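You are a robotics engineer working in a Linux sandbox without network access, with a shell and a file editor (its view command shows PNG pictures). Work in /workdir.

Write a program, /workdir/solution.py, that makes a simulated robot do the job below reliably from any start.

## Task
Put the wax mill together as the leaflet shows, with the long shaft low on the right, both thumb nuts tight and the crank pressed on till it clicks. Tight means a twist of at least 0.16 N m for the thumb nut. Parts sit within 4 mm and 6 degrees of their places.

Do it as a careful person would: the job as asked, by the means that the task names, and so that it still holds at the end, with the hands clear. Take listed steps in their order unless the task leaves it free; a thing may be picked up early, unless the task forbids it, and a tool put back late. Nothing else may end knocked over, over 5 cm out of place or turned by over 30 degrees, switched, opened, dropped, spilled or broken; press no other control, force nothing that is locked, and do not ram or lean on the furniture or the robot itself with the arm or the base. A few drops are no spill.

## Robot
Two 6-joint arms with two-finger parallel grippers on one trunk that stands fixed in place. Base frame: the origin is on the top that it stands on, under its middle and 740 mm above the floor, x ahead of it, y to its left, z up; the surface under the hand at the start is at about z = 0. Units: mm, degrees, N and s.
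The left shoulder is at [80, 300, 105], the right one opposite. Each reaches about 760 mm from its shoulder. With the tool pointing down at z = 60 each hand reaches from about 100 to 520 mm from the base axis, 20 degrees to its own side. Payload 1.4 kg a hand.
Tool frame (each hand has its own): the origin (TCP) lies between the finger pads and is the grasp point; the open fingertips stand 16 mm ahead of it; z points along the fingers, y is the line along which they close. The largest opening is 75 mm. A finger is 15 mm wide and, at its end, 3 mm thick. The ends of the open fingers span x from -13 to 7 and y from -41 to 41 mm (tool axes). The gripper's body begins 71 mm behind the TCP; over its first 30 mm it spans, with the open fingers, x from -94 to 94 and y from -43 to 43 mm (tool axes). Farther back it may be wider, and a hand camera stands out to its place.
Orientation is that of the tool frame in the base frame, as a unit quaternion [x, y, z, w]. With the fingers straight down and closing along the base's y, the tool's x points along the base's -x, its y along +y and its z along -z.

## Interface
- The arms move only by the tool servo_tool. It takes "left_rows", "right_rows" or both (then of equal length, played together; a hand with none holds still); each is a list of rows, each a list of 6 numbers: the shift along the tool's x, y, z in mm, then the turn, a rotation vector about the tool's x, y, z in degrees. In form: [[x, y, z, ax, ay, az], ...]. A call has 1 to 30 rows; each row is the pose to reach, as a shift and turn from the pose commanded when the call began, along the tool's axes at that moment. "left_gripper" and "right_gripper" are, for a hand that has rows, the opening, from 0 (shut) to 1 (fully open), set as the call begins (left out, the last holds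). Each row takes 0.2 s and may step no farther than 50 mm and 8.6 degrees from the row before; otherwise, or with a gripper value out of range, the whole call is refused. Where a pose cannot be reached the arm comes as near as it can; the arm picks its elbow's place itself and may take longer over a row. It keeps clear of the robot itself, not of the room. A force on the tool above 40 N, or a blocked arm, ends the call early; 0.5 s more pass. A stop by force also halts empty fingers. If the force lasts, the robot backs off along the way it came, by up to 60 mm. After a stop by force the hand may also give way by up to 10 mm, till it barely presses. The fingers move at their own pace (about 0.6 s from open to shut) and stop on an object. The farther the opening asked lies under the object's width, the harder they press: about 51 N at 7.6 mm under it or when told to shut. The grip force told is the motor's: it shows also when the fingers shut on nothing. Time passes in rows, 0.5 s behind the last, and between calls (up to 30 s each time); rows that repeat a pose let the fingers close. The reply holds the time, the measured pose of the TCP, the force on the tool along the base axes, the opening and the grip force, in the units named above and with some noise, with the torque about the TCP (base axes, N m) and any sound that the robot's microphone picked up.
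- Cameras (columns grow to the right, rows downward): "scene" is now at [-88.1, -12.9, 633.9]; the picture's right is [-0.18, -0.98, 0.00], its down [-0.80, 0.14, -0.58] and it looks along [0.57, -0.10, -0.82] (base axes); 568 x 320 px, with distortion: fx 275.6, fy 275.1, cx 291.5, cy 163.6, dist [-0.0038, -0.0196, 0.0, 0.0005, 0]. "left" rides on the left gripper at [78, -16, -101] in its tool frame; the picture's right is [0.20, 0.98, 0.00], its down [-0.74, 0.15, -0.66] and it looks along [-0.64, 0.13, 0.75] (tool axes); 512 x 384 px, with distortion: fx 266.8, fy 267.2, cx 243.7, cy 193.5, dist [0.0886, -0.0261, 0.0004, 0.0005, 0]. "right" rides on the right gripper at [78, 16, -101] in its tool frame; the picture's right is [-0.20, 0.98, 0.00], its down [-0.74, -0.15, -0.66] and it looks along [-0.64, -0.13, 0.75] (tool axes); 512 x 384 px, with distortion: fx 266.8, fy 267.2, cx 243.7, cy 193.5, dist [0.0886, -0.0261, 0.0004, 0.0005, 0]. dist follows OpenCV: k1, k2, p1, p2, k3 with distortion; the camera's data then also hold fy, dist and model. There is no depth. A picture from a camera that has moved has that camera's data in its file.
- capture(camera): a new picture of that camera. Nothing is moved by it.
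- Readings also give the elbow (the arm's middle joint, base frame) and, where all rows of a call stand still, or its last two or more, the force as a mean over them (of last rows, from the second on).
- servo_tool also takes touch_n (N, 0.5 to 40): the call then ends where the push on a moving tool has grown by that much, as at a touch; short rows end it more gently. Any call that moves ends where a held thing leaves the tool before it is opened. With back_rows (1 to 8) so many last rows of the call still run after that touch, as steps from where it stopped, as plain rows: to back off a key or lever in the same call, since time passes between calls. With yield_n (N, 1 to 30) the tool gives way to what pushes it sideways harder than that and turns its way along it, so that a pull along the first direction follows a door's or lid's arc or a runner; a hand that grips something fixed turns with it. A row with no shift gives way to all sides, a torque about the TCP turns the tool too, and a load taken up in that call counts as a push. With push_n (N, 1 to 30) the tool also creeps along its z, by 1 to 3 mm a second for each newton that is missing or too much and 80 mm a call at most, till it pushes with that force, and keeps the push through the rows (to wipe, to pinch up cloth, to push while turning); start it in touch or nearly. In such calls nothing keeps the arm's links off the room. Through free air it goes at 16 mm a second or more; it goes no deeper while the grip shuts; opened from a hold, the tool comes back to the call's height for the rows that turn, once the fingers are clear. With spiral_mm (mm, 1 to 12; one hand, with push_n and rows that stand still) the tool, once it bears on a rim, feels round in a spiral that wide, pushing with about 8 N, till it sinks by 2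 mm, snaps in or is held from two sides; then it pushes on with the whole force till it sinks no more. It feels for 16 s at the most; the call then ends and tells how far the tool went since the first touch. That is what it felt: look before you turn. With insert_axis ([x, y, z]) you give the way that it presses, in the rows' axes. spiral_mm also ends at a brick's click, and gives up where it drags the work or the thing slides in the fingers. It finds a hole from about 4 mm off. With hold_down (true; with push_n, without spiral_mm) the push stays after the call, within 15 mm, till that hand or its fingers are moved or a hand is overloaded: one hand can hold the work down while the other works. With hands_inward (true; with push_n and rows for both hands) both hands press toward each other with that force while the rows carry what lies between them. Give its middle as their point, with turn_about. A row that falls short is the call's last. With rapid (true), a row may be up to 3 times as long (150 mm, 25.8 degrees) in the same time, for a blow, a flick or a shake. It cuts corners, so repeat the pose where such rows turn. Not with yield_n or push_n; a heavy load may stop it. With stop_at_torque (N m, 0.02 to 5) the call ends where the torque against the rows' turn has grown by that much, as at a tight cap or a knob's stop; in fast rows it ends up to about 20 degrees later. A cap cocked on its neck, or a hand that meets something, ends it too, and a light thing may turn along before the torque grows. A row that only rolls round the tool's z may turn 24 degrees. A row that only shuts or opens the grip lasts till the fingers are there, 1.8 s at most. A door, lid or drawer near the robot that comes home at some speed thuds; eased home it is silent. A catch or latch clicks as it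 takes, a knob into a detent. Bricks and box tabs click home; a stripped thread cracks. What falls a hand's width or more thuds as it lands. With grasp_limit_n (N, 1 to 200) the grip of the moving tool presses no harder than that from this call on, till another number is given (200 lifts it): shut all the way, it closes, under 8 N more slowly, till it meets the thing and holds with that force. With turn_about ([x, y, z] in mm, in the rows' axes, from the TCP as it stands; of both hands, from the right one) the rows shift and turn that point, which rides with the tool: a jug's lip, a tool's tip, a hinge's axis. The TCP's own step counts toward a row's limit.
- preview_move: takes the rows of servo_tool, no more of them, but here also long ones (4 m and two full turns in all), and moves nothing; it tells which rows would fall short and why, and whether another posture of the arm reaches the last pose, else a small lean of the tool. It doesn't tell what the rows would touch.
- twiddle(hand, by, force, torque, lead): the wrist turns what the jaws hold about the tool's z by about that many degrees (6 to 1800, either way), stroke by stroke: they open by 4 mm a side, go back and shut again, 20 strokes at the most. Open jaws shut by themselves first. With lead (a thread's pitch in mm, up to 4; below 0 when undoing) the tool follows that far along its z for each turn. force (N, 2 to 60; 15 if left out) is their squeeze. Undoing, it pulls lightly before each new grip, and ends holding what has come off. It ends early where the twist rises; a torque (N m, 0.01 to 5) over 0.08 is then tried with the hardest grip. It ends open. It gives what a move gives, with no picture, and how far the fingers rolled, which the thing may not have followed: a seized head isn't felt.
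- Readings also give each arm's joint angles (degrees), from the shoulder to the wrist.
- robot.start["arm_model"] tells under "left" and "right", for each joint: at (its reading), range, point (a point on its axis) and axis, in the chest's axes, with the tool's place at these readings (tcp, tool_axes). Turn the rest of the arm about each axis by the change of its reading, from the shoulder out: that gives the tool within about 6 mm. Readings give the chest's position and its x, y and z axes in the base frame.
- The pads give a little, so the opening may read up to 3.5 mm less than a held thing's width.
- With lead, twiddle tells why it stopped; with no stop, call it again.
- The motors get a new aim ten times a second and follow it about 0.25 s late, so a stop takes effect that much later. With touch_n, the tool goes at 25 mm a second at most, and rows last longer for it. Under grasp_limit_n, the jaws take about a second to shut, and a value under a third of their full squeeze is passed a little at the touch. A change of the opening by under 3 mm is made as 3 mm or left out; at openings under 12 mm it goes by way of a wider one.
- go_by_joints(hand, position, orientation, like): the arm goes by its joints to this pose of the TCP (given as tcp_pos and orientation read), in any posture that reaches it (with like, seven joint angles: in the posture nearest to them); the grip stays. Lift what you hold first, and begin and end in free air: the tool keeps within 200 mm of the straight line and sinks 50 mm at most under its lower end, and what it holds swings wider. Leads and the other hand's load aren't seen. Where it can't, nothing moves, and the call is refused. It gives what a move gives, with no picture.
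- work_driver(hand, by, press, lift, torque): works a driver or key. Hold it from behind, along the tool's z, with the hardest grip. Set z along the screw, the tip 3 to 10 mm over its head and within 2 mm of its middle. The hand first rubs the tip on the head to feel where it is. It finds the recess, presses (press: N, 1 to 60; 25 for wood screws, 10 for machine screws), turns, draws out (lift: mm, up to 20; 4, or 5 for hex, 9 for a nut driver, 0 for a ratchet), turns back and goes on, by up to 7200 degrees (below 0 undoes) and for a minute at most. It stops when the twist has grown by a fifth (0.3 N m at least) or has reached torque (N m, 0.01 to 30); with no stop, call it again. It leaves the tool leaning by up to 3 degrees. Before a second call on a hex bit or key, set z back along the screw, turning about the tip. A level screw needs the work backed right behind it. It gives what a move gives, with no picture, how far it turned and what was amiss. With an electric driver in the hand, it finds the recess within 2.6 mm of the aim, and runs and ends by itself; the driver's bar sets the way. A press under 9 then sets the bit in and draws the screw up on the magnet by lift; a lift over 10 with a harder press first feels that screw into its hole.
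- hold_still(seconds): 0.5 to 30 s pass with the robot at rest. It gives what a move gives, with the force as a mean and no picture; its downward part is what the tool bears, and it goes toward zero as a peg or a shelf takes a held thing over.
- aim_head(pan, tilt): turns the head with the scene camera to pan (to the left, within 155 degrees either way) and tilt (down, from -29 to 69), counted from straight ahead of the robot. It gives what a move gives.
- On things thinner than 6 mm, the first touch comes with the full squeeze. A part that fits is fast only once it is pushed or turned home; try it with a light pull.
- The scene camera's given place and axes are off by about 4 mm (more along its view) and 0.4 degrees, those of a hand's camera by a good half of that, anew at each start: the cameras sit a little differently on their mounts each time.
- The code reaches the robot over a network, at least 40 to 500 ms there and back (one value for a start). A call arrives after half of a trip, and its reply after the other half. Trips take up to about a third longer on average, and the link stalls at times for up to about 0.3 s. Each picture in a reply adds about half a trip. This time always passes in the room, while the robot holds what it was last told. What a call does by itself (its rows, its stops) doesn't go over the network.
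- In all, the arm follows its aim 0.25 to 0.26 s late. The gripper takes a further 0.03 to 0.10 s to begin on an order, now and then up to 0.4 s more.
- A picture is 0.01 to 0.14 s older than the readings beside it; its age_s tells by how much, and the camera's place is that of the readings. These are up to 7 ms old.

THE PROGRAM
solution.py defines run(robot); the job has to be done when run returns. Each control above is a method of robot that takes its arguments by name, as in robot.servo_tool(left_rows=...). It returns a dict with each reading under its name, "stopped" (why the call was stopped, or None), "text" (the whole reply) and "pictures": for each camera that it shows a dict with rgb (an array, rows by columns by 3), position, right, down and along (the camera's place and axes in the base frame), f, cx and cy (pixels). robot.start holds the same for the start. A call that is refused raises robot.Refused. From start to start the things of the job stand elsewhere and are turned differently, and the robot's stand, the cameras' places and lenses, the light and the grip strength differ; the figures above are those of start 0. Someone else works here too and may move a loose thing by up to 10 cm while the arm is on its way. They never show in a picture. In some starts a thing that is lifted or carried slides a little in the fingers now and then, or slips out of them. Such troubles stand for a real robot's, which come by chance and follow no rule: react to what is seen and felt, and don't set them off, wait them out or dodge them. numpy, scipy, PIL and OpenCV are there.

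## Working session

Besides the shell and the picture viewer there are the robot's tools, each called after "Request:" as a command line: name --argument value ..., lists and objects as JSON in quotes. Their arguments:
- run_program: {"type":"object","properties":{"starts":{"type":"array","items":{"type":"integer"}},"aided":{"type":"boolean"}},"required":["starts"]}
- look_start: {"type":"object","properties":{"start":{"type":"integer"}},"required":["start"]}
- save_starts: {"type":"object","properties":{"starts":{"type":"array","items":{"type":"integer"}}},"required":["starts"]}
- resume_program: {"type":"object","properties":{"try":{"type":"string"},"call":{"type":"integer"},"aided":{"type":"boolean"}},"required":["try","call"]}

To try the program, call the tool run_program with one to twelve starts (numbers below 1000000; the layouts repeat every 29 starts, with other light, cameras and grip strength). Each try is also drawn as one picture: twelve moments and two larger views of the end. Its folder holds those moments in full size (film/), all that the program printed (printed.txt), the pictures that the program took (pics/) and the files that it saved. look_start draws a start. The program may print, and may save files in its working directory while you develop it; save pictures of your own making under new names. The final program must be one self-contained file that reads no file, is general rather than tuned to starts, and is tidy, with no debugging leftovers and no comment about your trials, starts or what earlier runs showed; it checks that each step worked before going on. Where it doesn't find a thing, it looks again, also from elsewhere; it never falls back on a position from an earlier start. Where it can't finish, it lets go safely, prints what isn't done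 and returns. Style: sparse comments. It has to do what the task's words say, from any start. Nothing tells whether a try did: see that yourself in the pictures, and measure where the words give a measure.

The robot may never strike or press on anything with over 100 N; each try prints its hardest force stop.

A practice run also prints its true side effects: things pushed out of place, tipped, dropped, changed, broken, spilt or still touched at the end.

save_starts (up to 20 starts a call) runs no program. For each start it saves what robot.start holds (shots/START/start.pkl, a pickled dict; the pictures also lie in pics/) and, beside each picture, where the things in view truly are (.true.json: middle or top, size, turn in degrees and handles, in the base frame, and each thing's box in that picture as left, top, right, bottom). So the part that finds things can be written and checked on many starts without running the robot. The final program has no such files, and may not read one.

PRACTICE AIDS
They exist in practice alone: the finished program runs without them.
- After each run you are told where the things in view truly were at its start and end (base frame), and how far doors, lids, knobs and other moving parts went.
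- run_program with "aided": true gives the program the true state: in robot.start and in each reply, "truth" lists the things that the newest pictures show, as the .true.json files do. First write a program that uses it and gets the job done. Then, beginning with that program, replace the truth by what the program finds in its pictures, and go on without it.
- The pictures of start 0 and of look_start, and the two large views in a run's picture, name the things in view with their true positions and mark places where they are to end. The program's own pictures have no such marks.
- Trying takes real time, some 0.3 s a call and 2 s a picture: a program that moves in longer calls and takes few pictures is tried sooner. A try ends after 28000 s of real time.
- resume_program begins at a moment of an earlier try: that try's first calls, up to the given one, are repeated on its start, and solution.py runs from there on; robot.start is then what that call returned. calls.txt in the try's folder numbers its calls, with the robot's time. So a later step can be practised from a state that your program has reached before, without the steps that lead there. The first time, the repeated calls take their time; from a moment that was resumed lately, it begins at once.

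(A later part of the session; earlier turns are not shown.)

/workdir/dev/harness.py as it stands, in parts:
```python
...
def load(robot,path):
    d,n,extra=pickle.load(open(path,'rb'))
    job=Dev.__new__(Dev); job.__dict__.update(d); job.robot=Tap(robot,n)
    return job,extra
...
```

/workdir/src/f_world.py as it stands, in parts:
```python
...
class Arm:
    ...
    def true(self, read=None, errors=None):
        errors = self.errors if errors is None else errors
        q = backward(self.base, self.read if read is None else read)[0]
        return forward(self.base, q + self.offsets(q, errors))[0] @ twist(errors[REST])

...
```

```bash
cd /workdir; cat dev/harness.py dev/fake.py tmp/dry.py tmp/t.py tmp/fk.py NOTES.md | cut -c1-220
```

```text
import sys, os, pickle, time, traceback, glob
sys.path[:0]=['/workdir/src','/workdir/dev','/workdir/tmp']
import importlib
from k_job import *
import k_job
from viz import overlay, truth_pose
np.set_printoptions(linewidth=200,suppress=True,precision=1)
from viz import NAMED
NAME={id(v):k for k,v in NAMED.items()}
def _named(k): return NAMED[k]
Shape.__reduce__=lambda s:(_named,(NAME[id(s)],))
class Tap:
    def __init__(s,robot,n=0):
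        s.robot=robot; s.start=robot.start; s.Refused=robot.Refused; s.n=n; s.t=robot.start['time_s']; s.truth=robot.start.get('truth'); s.out=open('calls.log','w')
    def __getattr__(s,name):
        def f(**k):
            try: r=getattr(s.robot,name)(**k)
            except s.Refused as e:
                print('REFUSED',name,e); raise
            s.n+=1; s.t=r.get('time_s',s.t); s.truth=r.get('truth',s.truth); s.last=r
            h=[h for h in HANDS if h+'_rows' in k or k.get('hand')==h]
            line='%d %.1f %s '%(s.n,s.t,name)+' '.join('%s=%s'%(a,len(b) if a.endswith('rows') and a!='back_rows' else b) for a,b in k.items())
            for x in h: line+=' | %s F%s M%s o%.1f g%.0f'%(r[x+'_tcp_pos'],r[x+'_force'],r[x+'_wrist_torque'],r[x+'_opening'],r[x+'_gripper_force'])
            extra=[l for l in r['text'].split('\n') if l and not any(l.startswith(p) for p in('time_s','left_','right_','chest','head pan','truth'))]
            s.out.write(line+' '+' '.join(extra)[:300]+'\n'); s.out.flush()
            if r.get('stopped') or 'sound' in r['text'].lower(): print('  !',line,' '.join(extra)[:200])
            return r
        return f
class Dev(Job):
    view=None; verbose=True
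    def log(s,*a):
        with open('log.txt','a') as f: print(*a,file=f)
    def say(s,*a): s.log('[%d %.0fs]'%(s.robot.n,s.robot.t),*a)
    def tell(s,*a): s.say(*a); print('[%d %.0fs]'%(s.robot.n,s.robot.t),*a,flush=True)
    def flush(s):
        v=s.view
        if v is None: return
        s.view=None
        items=[(t.shape,T,[]) for t,T in v.drawn.items()]
        os.makedirs('ov',exist_ok=True)
        pickle.dump(dict(pic=v.pic,eye=v.eye.hand,items=[(t.kind,T) for t,T in v.drawn.items()],others=[(t.kind,T) for t,T in v.all],white=s.white.get(v.eye),truth=v.truth,state=v.state,label=v.label,prior=v.prior),open(
    def shot(s,eye,picture):
        s.flush(); v=super().shot(eye,picture); v.drawn={}; v.truth=s.robot.truth; v.n=s.robot.n; v.pic=picture; v.label=''; v.prior=[]; s.view=v
        v.state=pickle.dumps({k:x for k,x in s.__dict__.items() if k not in('robot','view')}) if True else None
        v.all=[(t,s.seen_from(v,t,eye.errors)) for t in s.things]
        return v
    def match(s,view,thing,others=None):
        m=super().match(view,thing,others); m['thing']=thing; m['view']=view
        m['T0']=s.seen_from(view,thing,view.eye.errors)
        if thing is not s.trial:
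            view.prior.append((thing.kind,m['T0'],m['before'],m['share'],[(NAME[id(a)],T) for a,T in (s.in_view(view,thing) if others is None else others) if id(a) in NAME]))
            if m['length']>0: view.label+=' %s%d'%(thing.kind[:3],100*m['share'])
        return m
    def accept(s,m):
        super().accept(m); v=m['view']; t=m['thing']
        v.drawn[t]=s.seen_from(v,t,v.eye.errors)
        if s.verbose: s.log('    %d %s %s sh%.2f len%d d%s sd%s'%(v.n,v.eye.hand[0],t.kind,m['share'],m['length'],m['d'],np.sqrt(np.diag(m['after']))))
    def add(s,kind,T,view=None):
        n=len(s.things); super().add(kind,T,view); s.say('add',kind,T[:2,3],round(yaw_of(T)),len(s.things)>n)
    def plan(s,thing,side):
        p=super().plan(thing,side); g=p.grasp.T
        s.say('plan',thing.kind,p.arm.hand,'w',p.grasp.width,'pad',apply(g,8*EZ),'pitch',round(np.degrees(np.arcsin(-g[2,0]))),'final' if p.approach.frame else 'hop %s'%p.approach.way[-1][:2,3])
        return p
    def inspect(s,arm,*a,**k):
        t=arm.load; r=super().inspect(arm,*a,**k); P=inv(s.frame.T)@s.place(t)
        s.say('held',t.kind,'at',P[:3,3],'miss',s.miss(t,s.side)[3:],'TRUE',s.true_of(t)); return r
    def true_of(s,t):
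        tr=s.robot.truth
        if not tr: return ''
        tr=tr['things'] if isinstance(tr,dict) else tr
        c=apply(s.place(t),(t.shape.low+t.shape.high)/2)
        near=[x for x in tr if truth_pose(x)[0]==t.kind]
        if not near: return '-'
        x=min(near,key=lambda x:norm(c-x['centre'])); F=s.frame.T[:3,3]; F0=np.array([round((F[0]+2)/50)*50-2,round(F[1]/50)*50,0])
        return '%s yaw %s err %s'%(np.array(x['centre'])-F0,x['yaw'],(c-F)-(np.array(x['centre'])-F0))
    def check(s,arm,t):
        r=super().check(arm,t); s.say('check',t.kind,r,s.miss(t,s.side),'TRUE',s.true_of(t)); return r
    def checkpoint(s,name,**extra):
        s.flush(); d={k:v for k,v in s.__dict__.items() if k!='robot'}
        pickle.dump((d,s.robot.n,dict(extra,step=getattr(s,'step',0))),open('ck_%s.pkl'%name,'wb')); s.say('CHECKPOINT',name)
def load(robot,path):
    d,n,extra=pickle.load(open(path,'rb'))
    job=Dev.__new__(Dev); job.__dict__.update(d); job.robot=Tap(robot,n)
    return job,extra
def main(robot,resume=None,stop=len(STEPS),then=None):
    job=None
    try:
        if resume: job,extra=load(robot,resume); first=extra.get('step',0)
        else:
            job=Dev(Tap(robot)); job.survey(); first=0
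            for a in job.arms: job.say(a.hand,a.errors)
        for i in range(first,stop):
            job.step=i; job.checkpoint(str(i)); job.side=STEPS[i][1]; job.say('STEP',STEPS[i])
            job.fit(*STEPS[i])
            for t in job.of_kind(STEPS[i][0]):
                if t.fitted: job.tell('miss',t.kind,job.miss(t,job.side))
        if first<stop: job.step=stop; job.checkpoint(str(stop))
        if then: then(job)
    except Trouble as e: print('TROUBLE',e,[f.name for f in traceback.extract_tb(e.__traceback__)][1:])
    except Exception: traceback.print_exc(file=sys.stdout,limit=-3)
    if job: job.flush(); job.tell('end')

class Quiet:
    n=0;t=0
def replay(run,n):
    """world state before picture n of a run, and that picture's view"""
    d=pickle.load(open(glob.glob('/workdir/runs/%s*/ov/%04d.pkl'%(run,n))[0],'rb'))
    W=Job.__new__(Job); W.__dict__.update(pickle.loads(d['state']))
    eye=W.head if d['eye']=='scene' else W.arms[HANDS.index(d['eye'])]
    return W,W.shot(eye,d['pic']),d

def which(robot,*paths):
    """the checkpoint whose readings match those that the program starts with"""
    def err(p):
        d=pickle.load(open(p,'rb'))[0]
        return sum(norm(a.read[:3,3]-robot.start[a.hand+'_tcp_pos']) for a in d['arms'])
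    ps=[q for p in paths for q in glob.glob('/workdir/runs/'+p)]
    p=min(ps,key=err); print('resume',p[14:],round(err(p),1)); return p
import sys,pickle; sys.path.insert(0,'/workdir/dev')
from kin import *
class Fake:
    class Refused(Exception): pass
    def __init__(s,n):
        s.start=pickle.load(open(f'/workdir/shots/{n}/start.pkl','rb')); s.st=dict(s.start)
        s.arm={h:Arm(s.start,h) for h in('left','right')}
        s.T={h:pose(Rot.from_quat(s.st[h+'_orientation']).as_matrix(),s.st[h+'_tcp_pos']) for h in s.arm}
    def servo_tool(s,**k):
        s.st=dict(s.st)
        for h in s.arm:
            if h+'_rows' in k:
                r=np.array(k[h+'_rows'][-1]); s.T[h]=s.T[h]@pose(rotv(np.radians(r[3:])),r[:3])
                q,m=s.arm[h].ik(s.T[h]); s.st[h+'_joint angles']=list(np.insert(q,2,0).round(1)); s.st[h+'_tcp_pos']=s.T[h][:3,3]; s.st[h+'_orientation']=Rot.from_matrix(s.T[h][:3,:3]).as_quat()
        return s.st
    def capture(s,camera): return s.st
    def __getattr__(s,n): return lambda **k:s.st
if __name__=='__main__':
    import os; sys.path.insert(0,'/workdir'); os.chdir('/workdir/tmp'); import solution; solution.run(Fake(int(sys.argv[1])))
from layout import *
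import os; os.makedirs('/workdir/tmp/dry',exist_ok=True); os.chdir('/workdir/tmp/dry')
from harness import *
class Fake:
    class Refused(Exception): pass
    def __init__(s,n):
        s.start=pickle.load(open(f'/workdir/shots/{n}/start.pkl','rb')); s.st=dict(s.start,stopped=None,text='')
        s.T={h:pose(s.st[h+'_tcp_pos'],Rotation.from_quat(s.st[h+'_orientation']).as_matrix()) for h in HANDS}
    def servo_tool(s,**k):
        s.st=dict(s.st)
        for h in HANDS:
            if h+'_rows' in k:
                s.T[h]=s.T[h]@twist(np.array(k[h+'_rows'][-1])); s.st['time_s']+=.5+.2*len(k[h+'_rows'])
                s.st[h+'_tcp_pos']=s.T[h][:3,3]; s.st[h+'_orientation']=Rotation.from_matrix(s.T[h][:3,:3]).as_quat()
            if h+'_gripper' in k: s.st[h+'_opening']=k[h+'_gripper']*75
        return s.st
    def __getattr__(s,n): return lambda **k:s.st
n=int(sys.argv[1]); job=Dev(Tap(Fake(n))); job.verbose=False; job.shot=lambda e,p:World.shot(job,e,p); job.match=lambda *a:dict(share=0); job.checkpoint=lambda *a,**k:None
for k,T in things_of(n): job.lay(Thing(k,T),T,1,1)
job.scan=lambda v:None; job.observe=lambda *a:True; job.track=lambda *a:True; job.confirm=lambda *a:None; job.accept=lambda m:None
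g=job.grip
def grip(arm,o,**k):
    r=g(arm,o,**k)
    if o==0: arm.opening=job.robot.robot.st[arm.hand+'_opening']=job.w
    return r
job.grip=grip; job.w=0; c=job.close_on
def close_on(arm,thing,turn,grasp,*a): job.w=grasp.width; return c(arm,thing,turn,grasp,*a)
job.close_on=close_on
for a in job.arms: job.park(a)
for a in job.arms: job.calibrate(a)
for k,side in STEPS[:int(sys.argv[2])]: job.side=side; job.fit(k,side)
from layout import *
from h_plan import *
order=[('trough',1),('long',1),('short',1),('block',1),('block',-1),('bridge',1),('nut',1),('nut',-1),('board',1),('crank',1)]
only=sys.argv[2].split(',') if len(sys.argv)>2 else None
for n in eval(sys.argv[1]):
    W=Planner(Still(n))
    for k,T in things_of(n): W.lay(Thing(k,T),T,1,1)
    for a in W.arms: a.read=forward(a.base,a.parked)[0]
    F=W.of_kind('frame')[0].T
    from k_job import seat
    for k,side in order:
        c=[t for t in W.of_kind(k) if not t.fitted]
        if not c: t=Thing(k,None); W.lay(t,F@seat(k,side),1,1); t.fitted=True; continue
        t=max(c,key=lambda t:side*t.T[1,3]); s='%d (%d,%d) %-6s %4d %4d %4d: '%(n,*F[:2,3],k,*t.T[:2,3],yaw_of(t.T)); t0=time.time()
        for rep in range(3*(not only or k in only)):
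            try: p=W.plan(t,side)
            except Trouble as e: s+=' FAIL'; break
            g=p.grasp.T; tool=p.approach.way@g; pad=apply(g,8*EZ)
            s+=' %s w%d pad(%d,%d) pitch%d room %d/%d crowd %.1f/%.1f'%(p.arm.hand[0],p.grasp.width,*np.round(pad[:2]),round(np.degrees(np.arcsin(-g[2,0]))),backward(p.arm.base,p.picked@g)[1],backward(p.arm.base,tool)[1]
            t.T=p.approach.way[-1]
            if p.approach.frame: s+=' c%.1f'%p.approach.cost; break
            s+=' via %d,%d |'%tuple(t.T[:2,3])
        t.T=F@seat(k,side); t.fitted=True
        if not only or k in only: print(s,'%.1fs'%(time.time()-t0),flush=True)
import os,sys; os.makedirs('/workdir/tmp/dry',exist_ok=True); os.chdir('/workdir/tmp/dry'); sys.path.insert(0,'/workdir')
from harness import *
class Fake:
    class Refused(Exception): pass
    def __init__(s,n):
        s.start=pickle.load(open(f'/workdir/shots/{n}/start.pkl','rb')); s.st=dict(s.start,stopped=None,text='')
        s.T={h:pose(s.st[h+'_tcp_pos'],Rotation.from_quat(s.st[h+'_orientation']).as_matrix()) for h in HANDS}
    def servo_tool(s,**k):
        s.st=dict(s.st)
        for h in HANDS:
            if h+'_rows' in k:
                s.T[h]=s.T[h]@twist(np.array(k[h+'_rows'][-1])); s.st['time_s']+=.5+.2*len(k[h+'_rows'])
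                s.st[h+'_tcp_pos']=s.T[h][:3,3]; s.st[h+'_orientation']=Rotation.from_matrix(s.T[h][:3,:3]).as_quat()
            if h+'_gripper' in k: s.st[h+'_opening']=k[h+'_gripper']*75
        return s.st
    def __getattr__(s,n): return lambda **k:s.st
if __name__=='__main__':
    import solution; solution.run(Fake(int(sys.argv[1])))
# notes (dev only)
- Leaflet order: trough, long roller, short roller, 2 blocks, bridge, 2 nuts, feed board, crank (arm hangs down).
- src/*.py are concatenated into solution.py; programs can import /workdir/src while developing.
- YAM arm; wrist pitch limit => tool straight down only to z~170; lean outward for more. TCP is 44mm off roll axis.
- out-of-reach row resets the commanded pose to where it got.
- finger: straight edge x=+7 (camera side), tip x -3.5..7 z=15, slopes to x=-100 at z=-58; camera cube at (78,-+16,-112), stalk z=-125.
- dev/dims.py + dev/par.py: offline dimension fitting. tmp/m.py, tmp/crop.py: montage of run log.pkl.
```

```bash
cd /workdir; ls runs | tail -50; ls start0/pics; cat dev/viz.py dev/layout.py; cat py; cat tmp/show.sh; cat tmp/ov.py; cat tmp/z.py
```

```text
002_start1
003_start2
004_start2
005_start2
006_start2
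007_start2
008_start2
008_start5
009_start0
009_start2
010_start0
010_start2
011_start0
012_start0
012_start10
012_start11
012_start18
012_start2
012_start5
013_start11
014_start11
000_left.json
000_left.png
000_right.json
000_right.png
000_scene.json
000_scene.png
import sys; sys.path[:0]=['/workdir/src','/workdir/dev','/workdir/tmp']
from f_world import *
from mont import mont
import pickle,json,time
np.set_printoptions(linewidth=200,suppress=True,precision=2)
def overlay(v,items,sc=2,label='',gamma=.7):
    im=(255*(v.rgb[:,:,::-1]/255)**gamma).astype(np.uint8); im=cv2.resize(im,None,fx=sc,fy=sc,interpolation=cv2.INTER_CUBIC)
    for (shape,T,oth),col in zip(items,[(255,0,255),(255,255,0),(0,255,255),(255,0,0)]*9):
        e=v.outline(shape,T,oth,3)
        if e is None: continue
        for u in e['uv']:
            x,y=np.round((u+.5)*sc-.5).astype(int); im[y,x]=col
            if sc>1.5: im[y:y+2,x:x+1]=col
    if v.size[0]==512: im=im[::-1,::-1].copy()
    cv2.putText(im,label,(3,14),0,0.5,(0,255,255),1)
    return im
def truth_pose(t):
    n=t['name']; x,y,_=t['centre']; yaw=t['yaw']
    k={'copper trough':'trough','long shaft roller':'long','short shaft roller':'short','bearing block':'block','bridge plate':'bridge','feed board':'board','thumb nut':'nut','mill crank':'crank','leaflet':'leaflet'}[n]
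    if k=='crank': return k,flat(x,y,13,yaw)@pose((-29,37,0))
    if k=='leaflet': return k,flat(x,y,0,yaw+90)
    if k in('long','short'): return k,flat(x,y,t['centre'][2],wrap(yaw-90,180))@pose((0,14.25*(k=='long'),0))
    return k,flat(x,y,0,yaw-90)

NAMED=dict(SHAPES,f0=FINGERS[0],f1=FINGERS[1],palm=PALM,hl=HAND['left'],hr=HAND['right'],l0=LINKS[0],l1=LINKS[1],l2=LINKS[2],foot=ARM_FOOT,pole=HEAD_POLE)
from viz import *
import glob
def things_of(n):
    seen={}
    for f in sorted(glob.glob(f'/workdir/shots/{n}/pics/*.true.json')):
        for t in json.load(open(f))['things']: seen[(t['name'],tuple(t['centre']))]=t
    out=[truth_pose(t) for t in seen.values()]
    s=[T for k,T in out if k=='short']; l=[T for k,T in out if k=='long']
    c=s[0][:2,3]-[45,0] if s else l[0][:2,3]+[45,0]
    return out+[('cradle',flat(*c)),('frame',flat(c[0]+35,c[1]-290))]
class Still:
    class Refused(Exception): pass
    def __init__(s,n): s.start=pickle.load(open(f'/workdir/shots/{n}/start.pkl','rb'))
#!/bin/bash
export OMP_NUM_THREADS=1 OPENBLAS_NUM_THREADS=1 PYTHONPATH=/workdir/dev:/workdir/src:/workdir/tmp:$PYTHONPATH
exec python3 "$@"
#!/bin/bash
# show.sh run from to : merged log and calls
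r=$(ls -d /workdir/runs/$1* | head -1)
( grep -v capture $r/calls.log | sed 's/left joints.*//; s/right joints.*//; s/servo_tool //; s/^\([0-9]*\) /\1 0 C /'; sed 's/^ *\[*\([0-9]*\) /\1 1 /' $r/log.txt ) | sort -s -n -k1,1 -k2,2 | awk -v a=$2 -v b=$3 '$1>=a && $1<=b {$2=""; print}' | grep -v "${4:-XXXX}" | cut -c1-190
# ov.py run cols scale calls...
from viz import *
import glob
run=glob.glob('/workdir/runs/'+sys.argv[1]+'*')[0]; cols=int(sys.argv[2]); sc=float(sys.argv[3])
files=sorted(glob.glob(run+'/ov/*.pkl')); want=eval(sys.argv[4]) if len(sys.argv)>4 else None
ims=[]
for f in files:
    n=int(f[-8:-4])
    if want is not None and n not in want: continue
    d=pickle.load(open(f,'rb')); v=View(d['pic'])
    it=[(SHAPES[k],T) for k,T in d['items']]
    items=[(s,T,[o for o in it if o[1] is not T]) for s,T in it]
    if len(sys.argv)>5: items=[]
    ims.append(overlay(v,items,sc,str(n)+d['label'][:70]))
mont(ims,cols,'/workdir/tmp/a.png')
# z.py run n:kind[:half] ... zoomed crops round a thing, plain and with overlay
from viz import *
import glob
ims=[]
for a in sys.argv[1:]:
    p=a.split(':'); run,n,kind=p[:3]; h=int(p[3]) if len(p)>3 else 40
    d=pickle.load(open(glob.glob('/workdir/runs/%s/ov/%04d.pkl'%(run,int(n)))[0],'rb')); v=View(d['pic'])
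    T=[T for k,T in d['items']+d['others'] if k==kind and T[2,3]>0]
    T=min(T,key=lambda T:norm(T[:3,3])); s=SHAPES[kind]
    c=v.project(apply(T,(s.low+s.high)/2)); sc=360/(2*h)
    M=np.float32([[-sc,0,sc*(c[0]+h)],[0,-sc,sc*(c[1]+h)]])
    im=cv2.warpAffine((255*(v.rgb[:,:,::-1]/255)**.55).astype(np.uint8),M,(360,360),flags=cv2.INTER_CUBIC)
    im2=im.copy(); e=v.outline(s,T,[],1.5)
    for u in e['uv']: cv2.circle(im2,tuple(np.int32(np.round(M@[*u,1]))),1,(255,0,255),-1)
    ims+=[im,im2]
mont(ims,4,'/workdir/tmp/a.png')
```

View /workdir/start0/pics/000_scene.png

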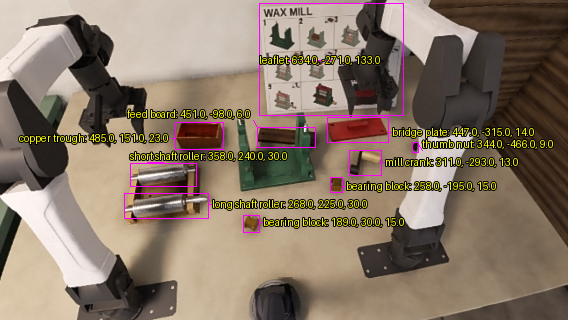

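```bash
cd /workdir; grep -ih "sound\|thud\|click\|left the" runs/012*/calls.log | sed 's/|[^|]* g[0-9]* /| /' | cut -c1-260 | head -8; python3 - <<'E'
import json,glob
for f in glob.glob('shots/0/pics/*scene.true.json'):
    for t in json.load(open(f))['things']:
        if 'crank' in t['name'] or 'nut' in t['name']: print(t)
E
grep -n "CHECKPOINT nut" runs/012_start11/log.txt; tmp/show.sh 012_start11 0 9999 " l \| r \| s " | tail -42 | cut -c1-170
```

```text
249 361.0 servo_tool right_rows=1 right_gripper=0.5866666666666667 | right joints allow a turn about the tool's z of: [60.0, -180.0] heard: thud
136 221.0 servo_tool right_rows=3 | right joints allow a turn about the tool's z of: [140.0, -100.0] stops so far: 1, the hardest at 43 N stopped in row 3 (right hand): the held thing left the tool; the commanded pose is now the measured one
158 221.8 servo_tool right_rows=7 | right joints allow a turn about the tool's z of: [120.0, -120.0] stopped in row 4 (right hand): the held thing left the tool; the commanded pose is now the measured one
{'name': 'thumb nut', 'centre': [344.0, -466.0, 9.0], 'size': [30.0, 30.0, 17.0], 'yaw': -66.0, 'tilt': 0, 'foot_top_z': [0.0, 17.0], 'box': [412, 142, 418, 152]}
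{'name': 'mill crank', 'centre': [311.0, -293.0, 13.0], 'size': [84.0, 26.0, 74.0], 'yaw': -27.0, 'tilt': 90, 'foot_top_z': [0.0, 26.0], 'box': [349, 150, 381, 175]}
274:[229 423s] CHECKPOINT nut1
223  C 412.7 left_rows=1 left_gripper=0.0 | [187.6, -110.2, 26.7] F[-0.5, 1.9, 1.1] M[0.0, -0.02, -0.08] o29.1 g58
224  C 414.3 left_rows=3 | [187.8, -109.3, 55.2] F[-0.3, -1.0, -1.6] M[-0.01, -0.01, -0.03] o28.8 g57
225  414s] held nut at [-102.9 -204.8 27.2] miss [ 0.2 -0.1 0. ] TRUE [-103. -207. 36.] yaw 78.0 err [2.2 1.4 1.1]
225  414s] plan nut left w 30 pad [-0.1 0.2 11.7] pitch 40 final
226  C 420.5 left_rows=20 | [316.4, 164.5, 231.1] F[1.0, -3.2, 1.5] M[-0.01, -0.04, 0.04] o28.8 g57
227  420s] held nut at [ 23.1 69.5 207.4] miss [-0.2 0.1 0. ] TRUE [ 23. 70. 218.] yaw 167.0 err [ 1.1 0.4 -2.4]
228  C 422.8 left_rows=2 | [317.9, 166.0, 212.2] F[0.1, -3.4, 1.6] M[0.01, 0.03, 0.0] o28.8 g57
229  423s] held nut at [ 23.3 71. 188.6] miss [-0.1 0.1 0. ] TRUE [ 24. 71. 199.] yaw 167.0 err [ 0.2 0.8 -2.3]
229  423s] CHECKPOINT nut1
230  C 425.3 left_rows=4 | [317.5, 166.1, 208.1] F[-3.2, -3.2, 9.1] M[0.34, 0.18, 0.04] o28.8 g57
231  425s] held nut at [ 23.5 71.3 184.5] miss [ 0. 0.2 -0. ] TRUE [ 24. 71. 196.] yaw 166.0 err [ 0.4 1.1 -3.4]
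232  C 429.8 left_rows=13 | [322.4, 177.4, 204.7] F[-3.9, 0.7, -2.4] M[-0.05, -0.19, 0.04] o28.8 g57
233  430s] held nut at [ 23.5 72.4 185.4] miss [-0.1 0.4 0. ] TRUE [ 24. 71. 195.] yaw 67.0 err [ 0.4 2.1 -1.5]
234  C 432.1 left_rows=1 left_gripper=0.5866666666666667 | [323.6, 177.7, 204.0] F[-1.1, -0.1, -1.0] M[0.0, 0.0, 0.01] o44.0 g0
235  C 435.8 left_rows=13 | [319.9, 166.0, 208.2] F[-0.6, 2.6, -1.6] M[-0.03, 0.05, -0.03] o44.0 g0
236  436s] check nut True [-0.9 -0. 7. 0.3 0.1 -0. ] TRUE [ 24. 71. 195.] yaw 66.0 err [-0. 0.7 -2.1]
236  436s] nut [-0.9 -0. 7. 0.3 0.1 -0. ]
237  C 437.8 left_rows=1 | [317.4, 165.1, 208.1] F[-1.7, 1.5, -1.6] M[-0.02, -0.05, 0.03] o44.0 g0
238  C 439.1 left_rows=1 left_gripper=0.0 | [317.4, 165.0, 208.1] F[0.0, 0.9, -0.3] M[-0.03, 0.03, 0.03] o28.3 g57
239  C 442.6 left_rows=13 | [322.0, 176.0, 204.2] F[3.7, -0.8, 5.9] M[0.12, 0.33, 0.05] o28.3 g57
240  443s] held nut at [ 23.5 72.3 185.4] miss [ 0. -0. 0.] TRUE [ 24. 71. 195.] yaw -33.0 err [ 0.3 2. -1.5]
241  C 445.4 left_rows=1 left_gripper=0.5866666666666667 | [322.0, 175.8, 204.4] F[0.2, -0.4, 0.9] M[0.03, 0.02, -0.02] o44.2 g0
242  C 448.9 left_rows=13 | [318.9, 165.7, 206.7] F[-1.1, 3.1, -1.9] M[-0.04, 0.01, -0.05] o44.2 g0
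243  449s] check nut True [-1. -0.3 6.8 0.3 0.1 -0. ] TRUE [ 24. 71. 195.] yaw -33.0 err [-0.1 0.5 -2.3]
243  449s] nut [-1. -0.3 6.8 0.3 0.1 -0. ]
244  C 450.9 left_rows=1 | [317.9, 164.6, 207.6] F[1.0, -0.1, 0.7] M[-0.02, 0.07, 0.02] o44.2 g0
245  C 452.2 left_rows=1 left_gripper=0.0 | [318.0, 164.9, 207.6] F[-0.4, 0.7, 0.5] M[-0.01, 0.01, 0.0] o28.8 g57
246  C 455.7 left_rows=13 | [322.4, 176.1, 203.6] F[-2.3, -0.1, 0.1] M[0.0, -0.05, 0.06] o28.8 g57
247  456s] held nut at [ 23.6 72. 184.4] miss [ 0.1 -0. 0. ] TRUE [ 24. 71. 195.] yaw -133.0 err [ 0.4 1.8 -2.5]
248  C 457.9 left_rows=1 left_gripper=0.5866666666666667 | [321.8, 176.3, 203.3] F[1.9, -0.8, 0.3] M[-0.04, -0.03, 0.0] o43.7 g0
249  C 461.5 left_rows=13 | [318.6, 165.6, 207.6] F[0.7, 1.8, -0.5] M[-0.06, 0.02, -0.06] o43.7 g0
250  462s] check nut True [-1. -0.3 6.4 0.5 0.1 -0. ] TRUE [ 24. 71. 195.] yaw -133.0 err [-0.1 0.4 -2.7]
250  462s] nut [-1. -0.3 6.4 0.5 0.1 -0. ]
251  C 463.5 left_rows=1 | [318.7, 164.4, 207.7] F[-0.9, 1.2, -1.6] M[0.0, 0.02, 0.03] o43.7 g0
252  C 464.8 left_rows=1 left_gripper=0.0 | [318.4, 165.1, 207.7] F[0.7, -1.8, 3.9] M[0.1, 0.25, 0.0] o28.8 g57
253  C 466.1 left_rows=1 | [318.1, 164.7, 207.6] F[-2.6, 3.1, 0.3] M[-0.09, -0.08, -0.08] o28.8 g57
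254  C 467.8 left_rows=1 left_gripper=0.5066666666666667 | [318.2, 164.9, 207.7] F[-0.1, 0.4, 0.2] M[-0.03, 0.0, -0.02] o37.8 g0
255  C 469.5 left_rows=4 | [288.0, 153.3, 245.3] F[0.1, 0.8, -0.5] M[0.04, -0.04, 0.06] o37.8 g0
256  470s] check nut True [-1.8 -0.9 6.8 0.3 0.1 -0. ] TRUE [ 24. 71. 195.] yaw -133.0 err [-1. -0.2 -2.3]
256  470s] miss nut [-1.8 -0.9 6.8 0.3 0.1 -0. ]
256  470s] CHECKPOINT 7
256  470s] end
```

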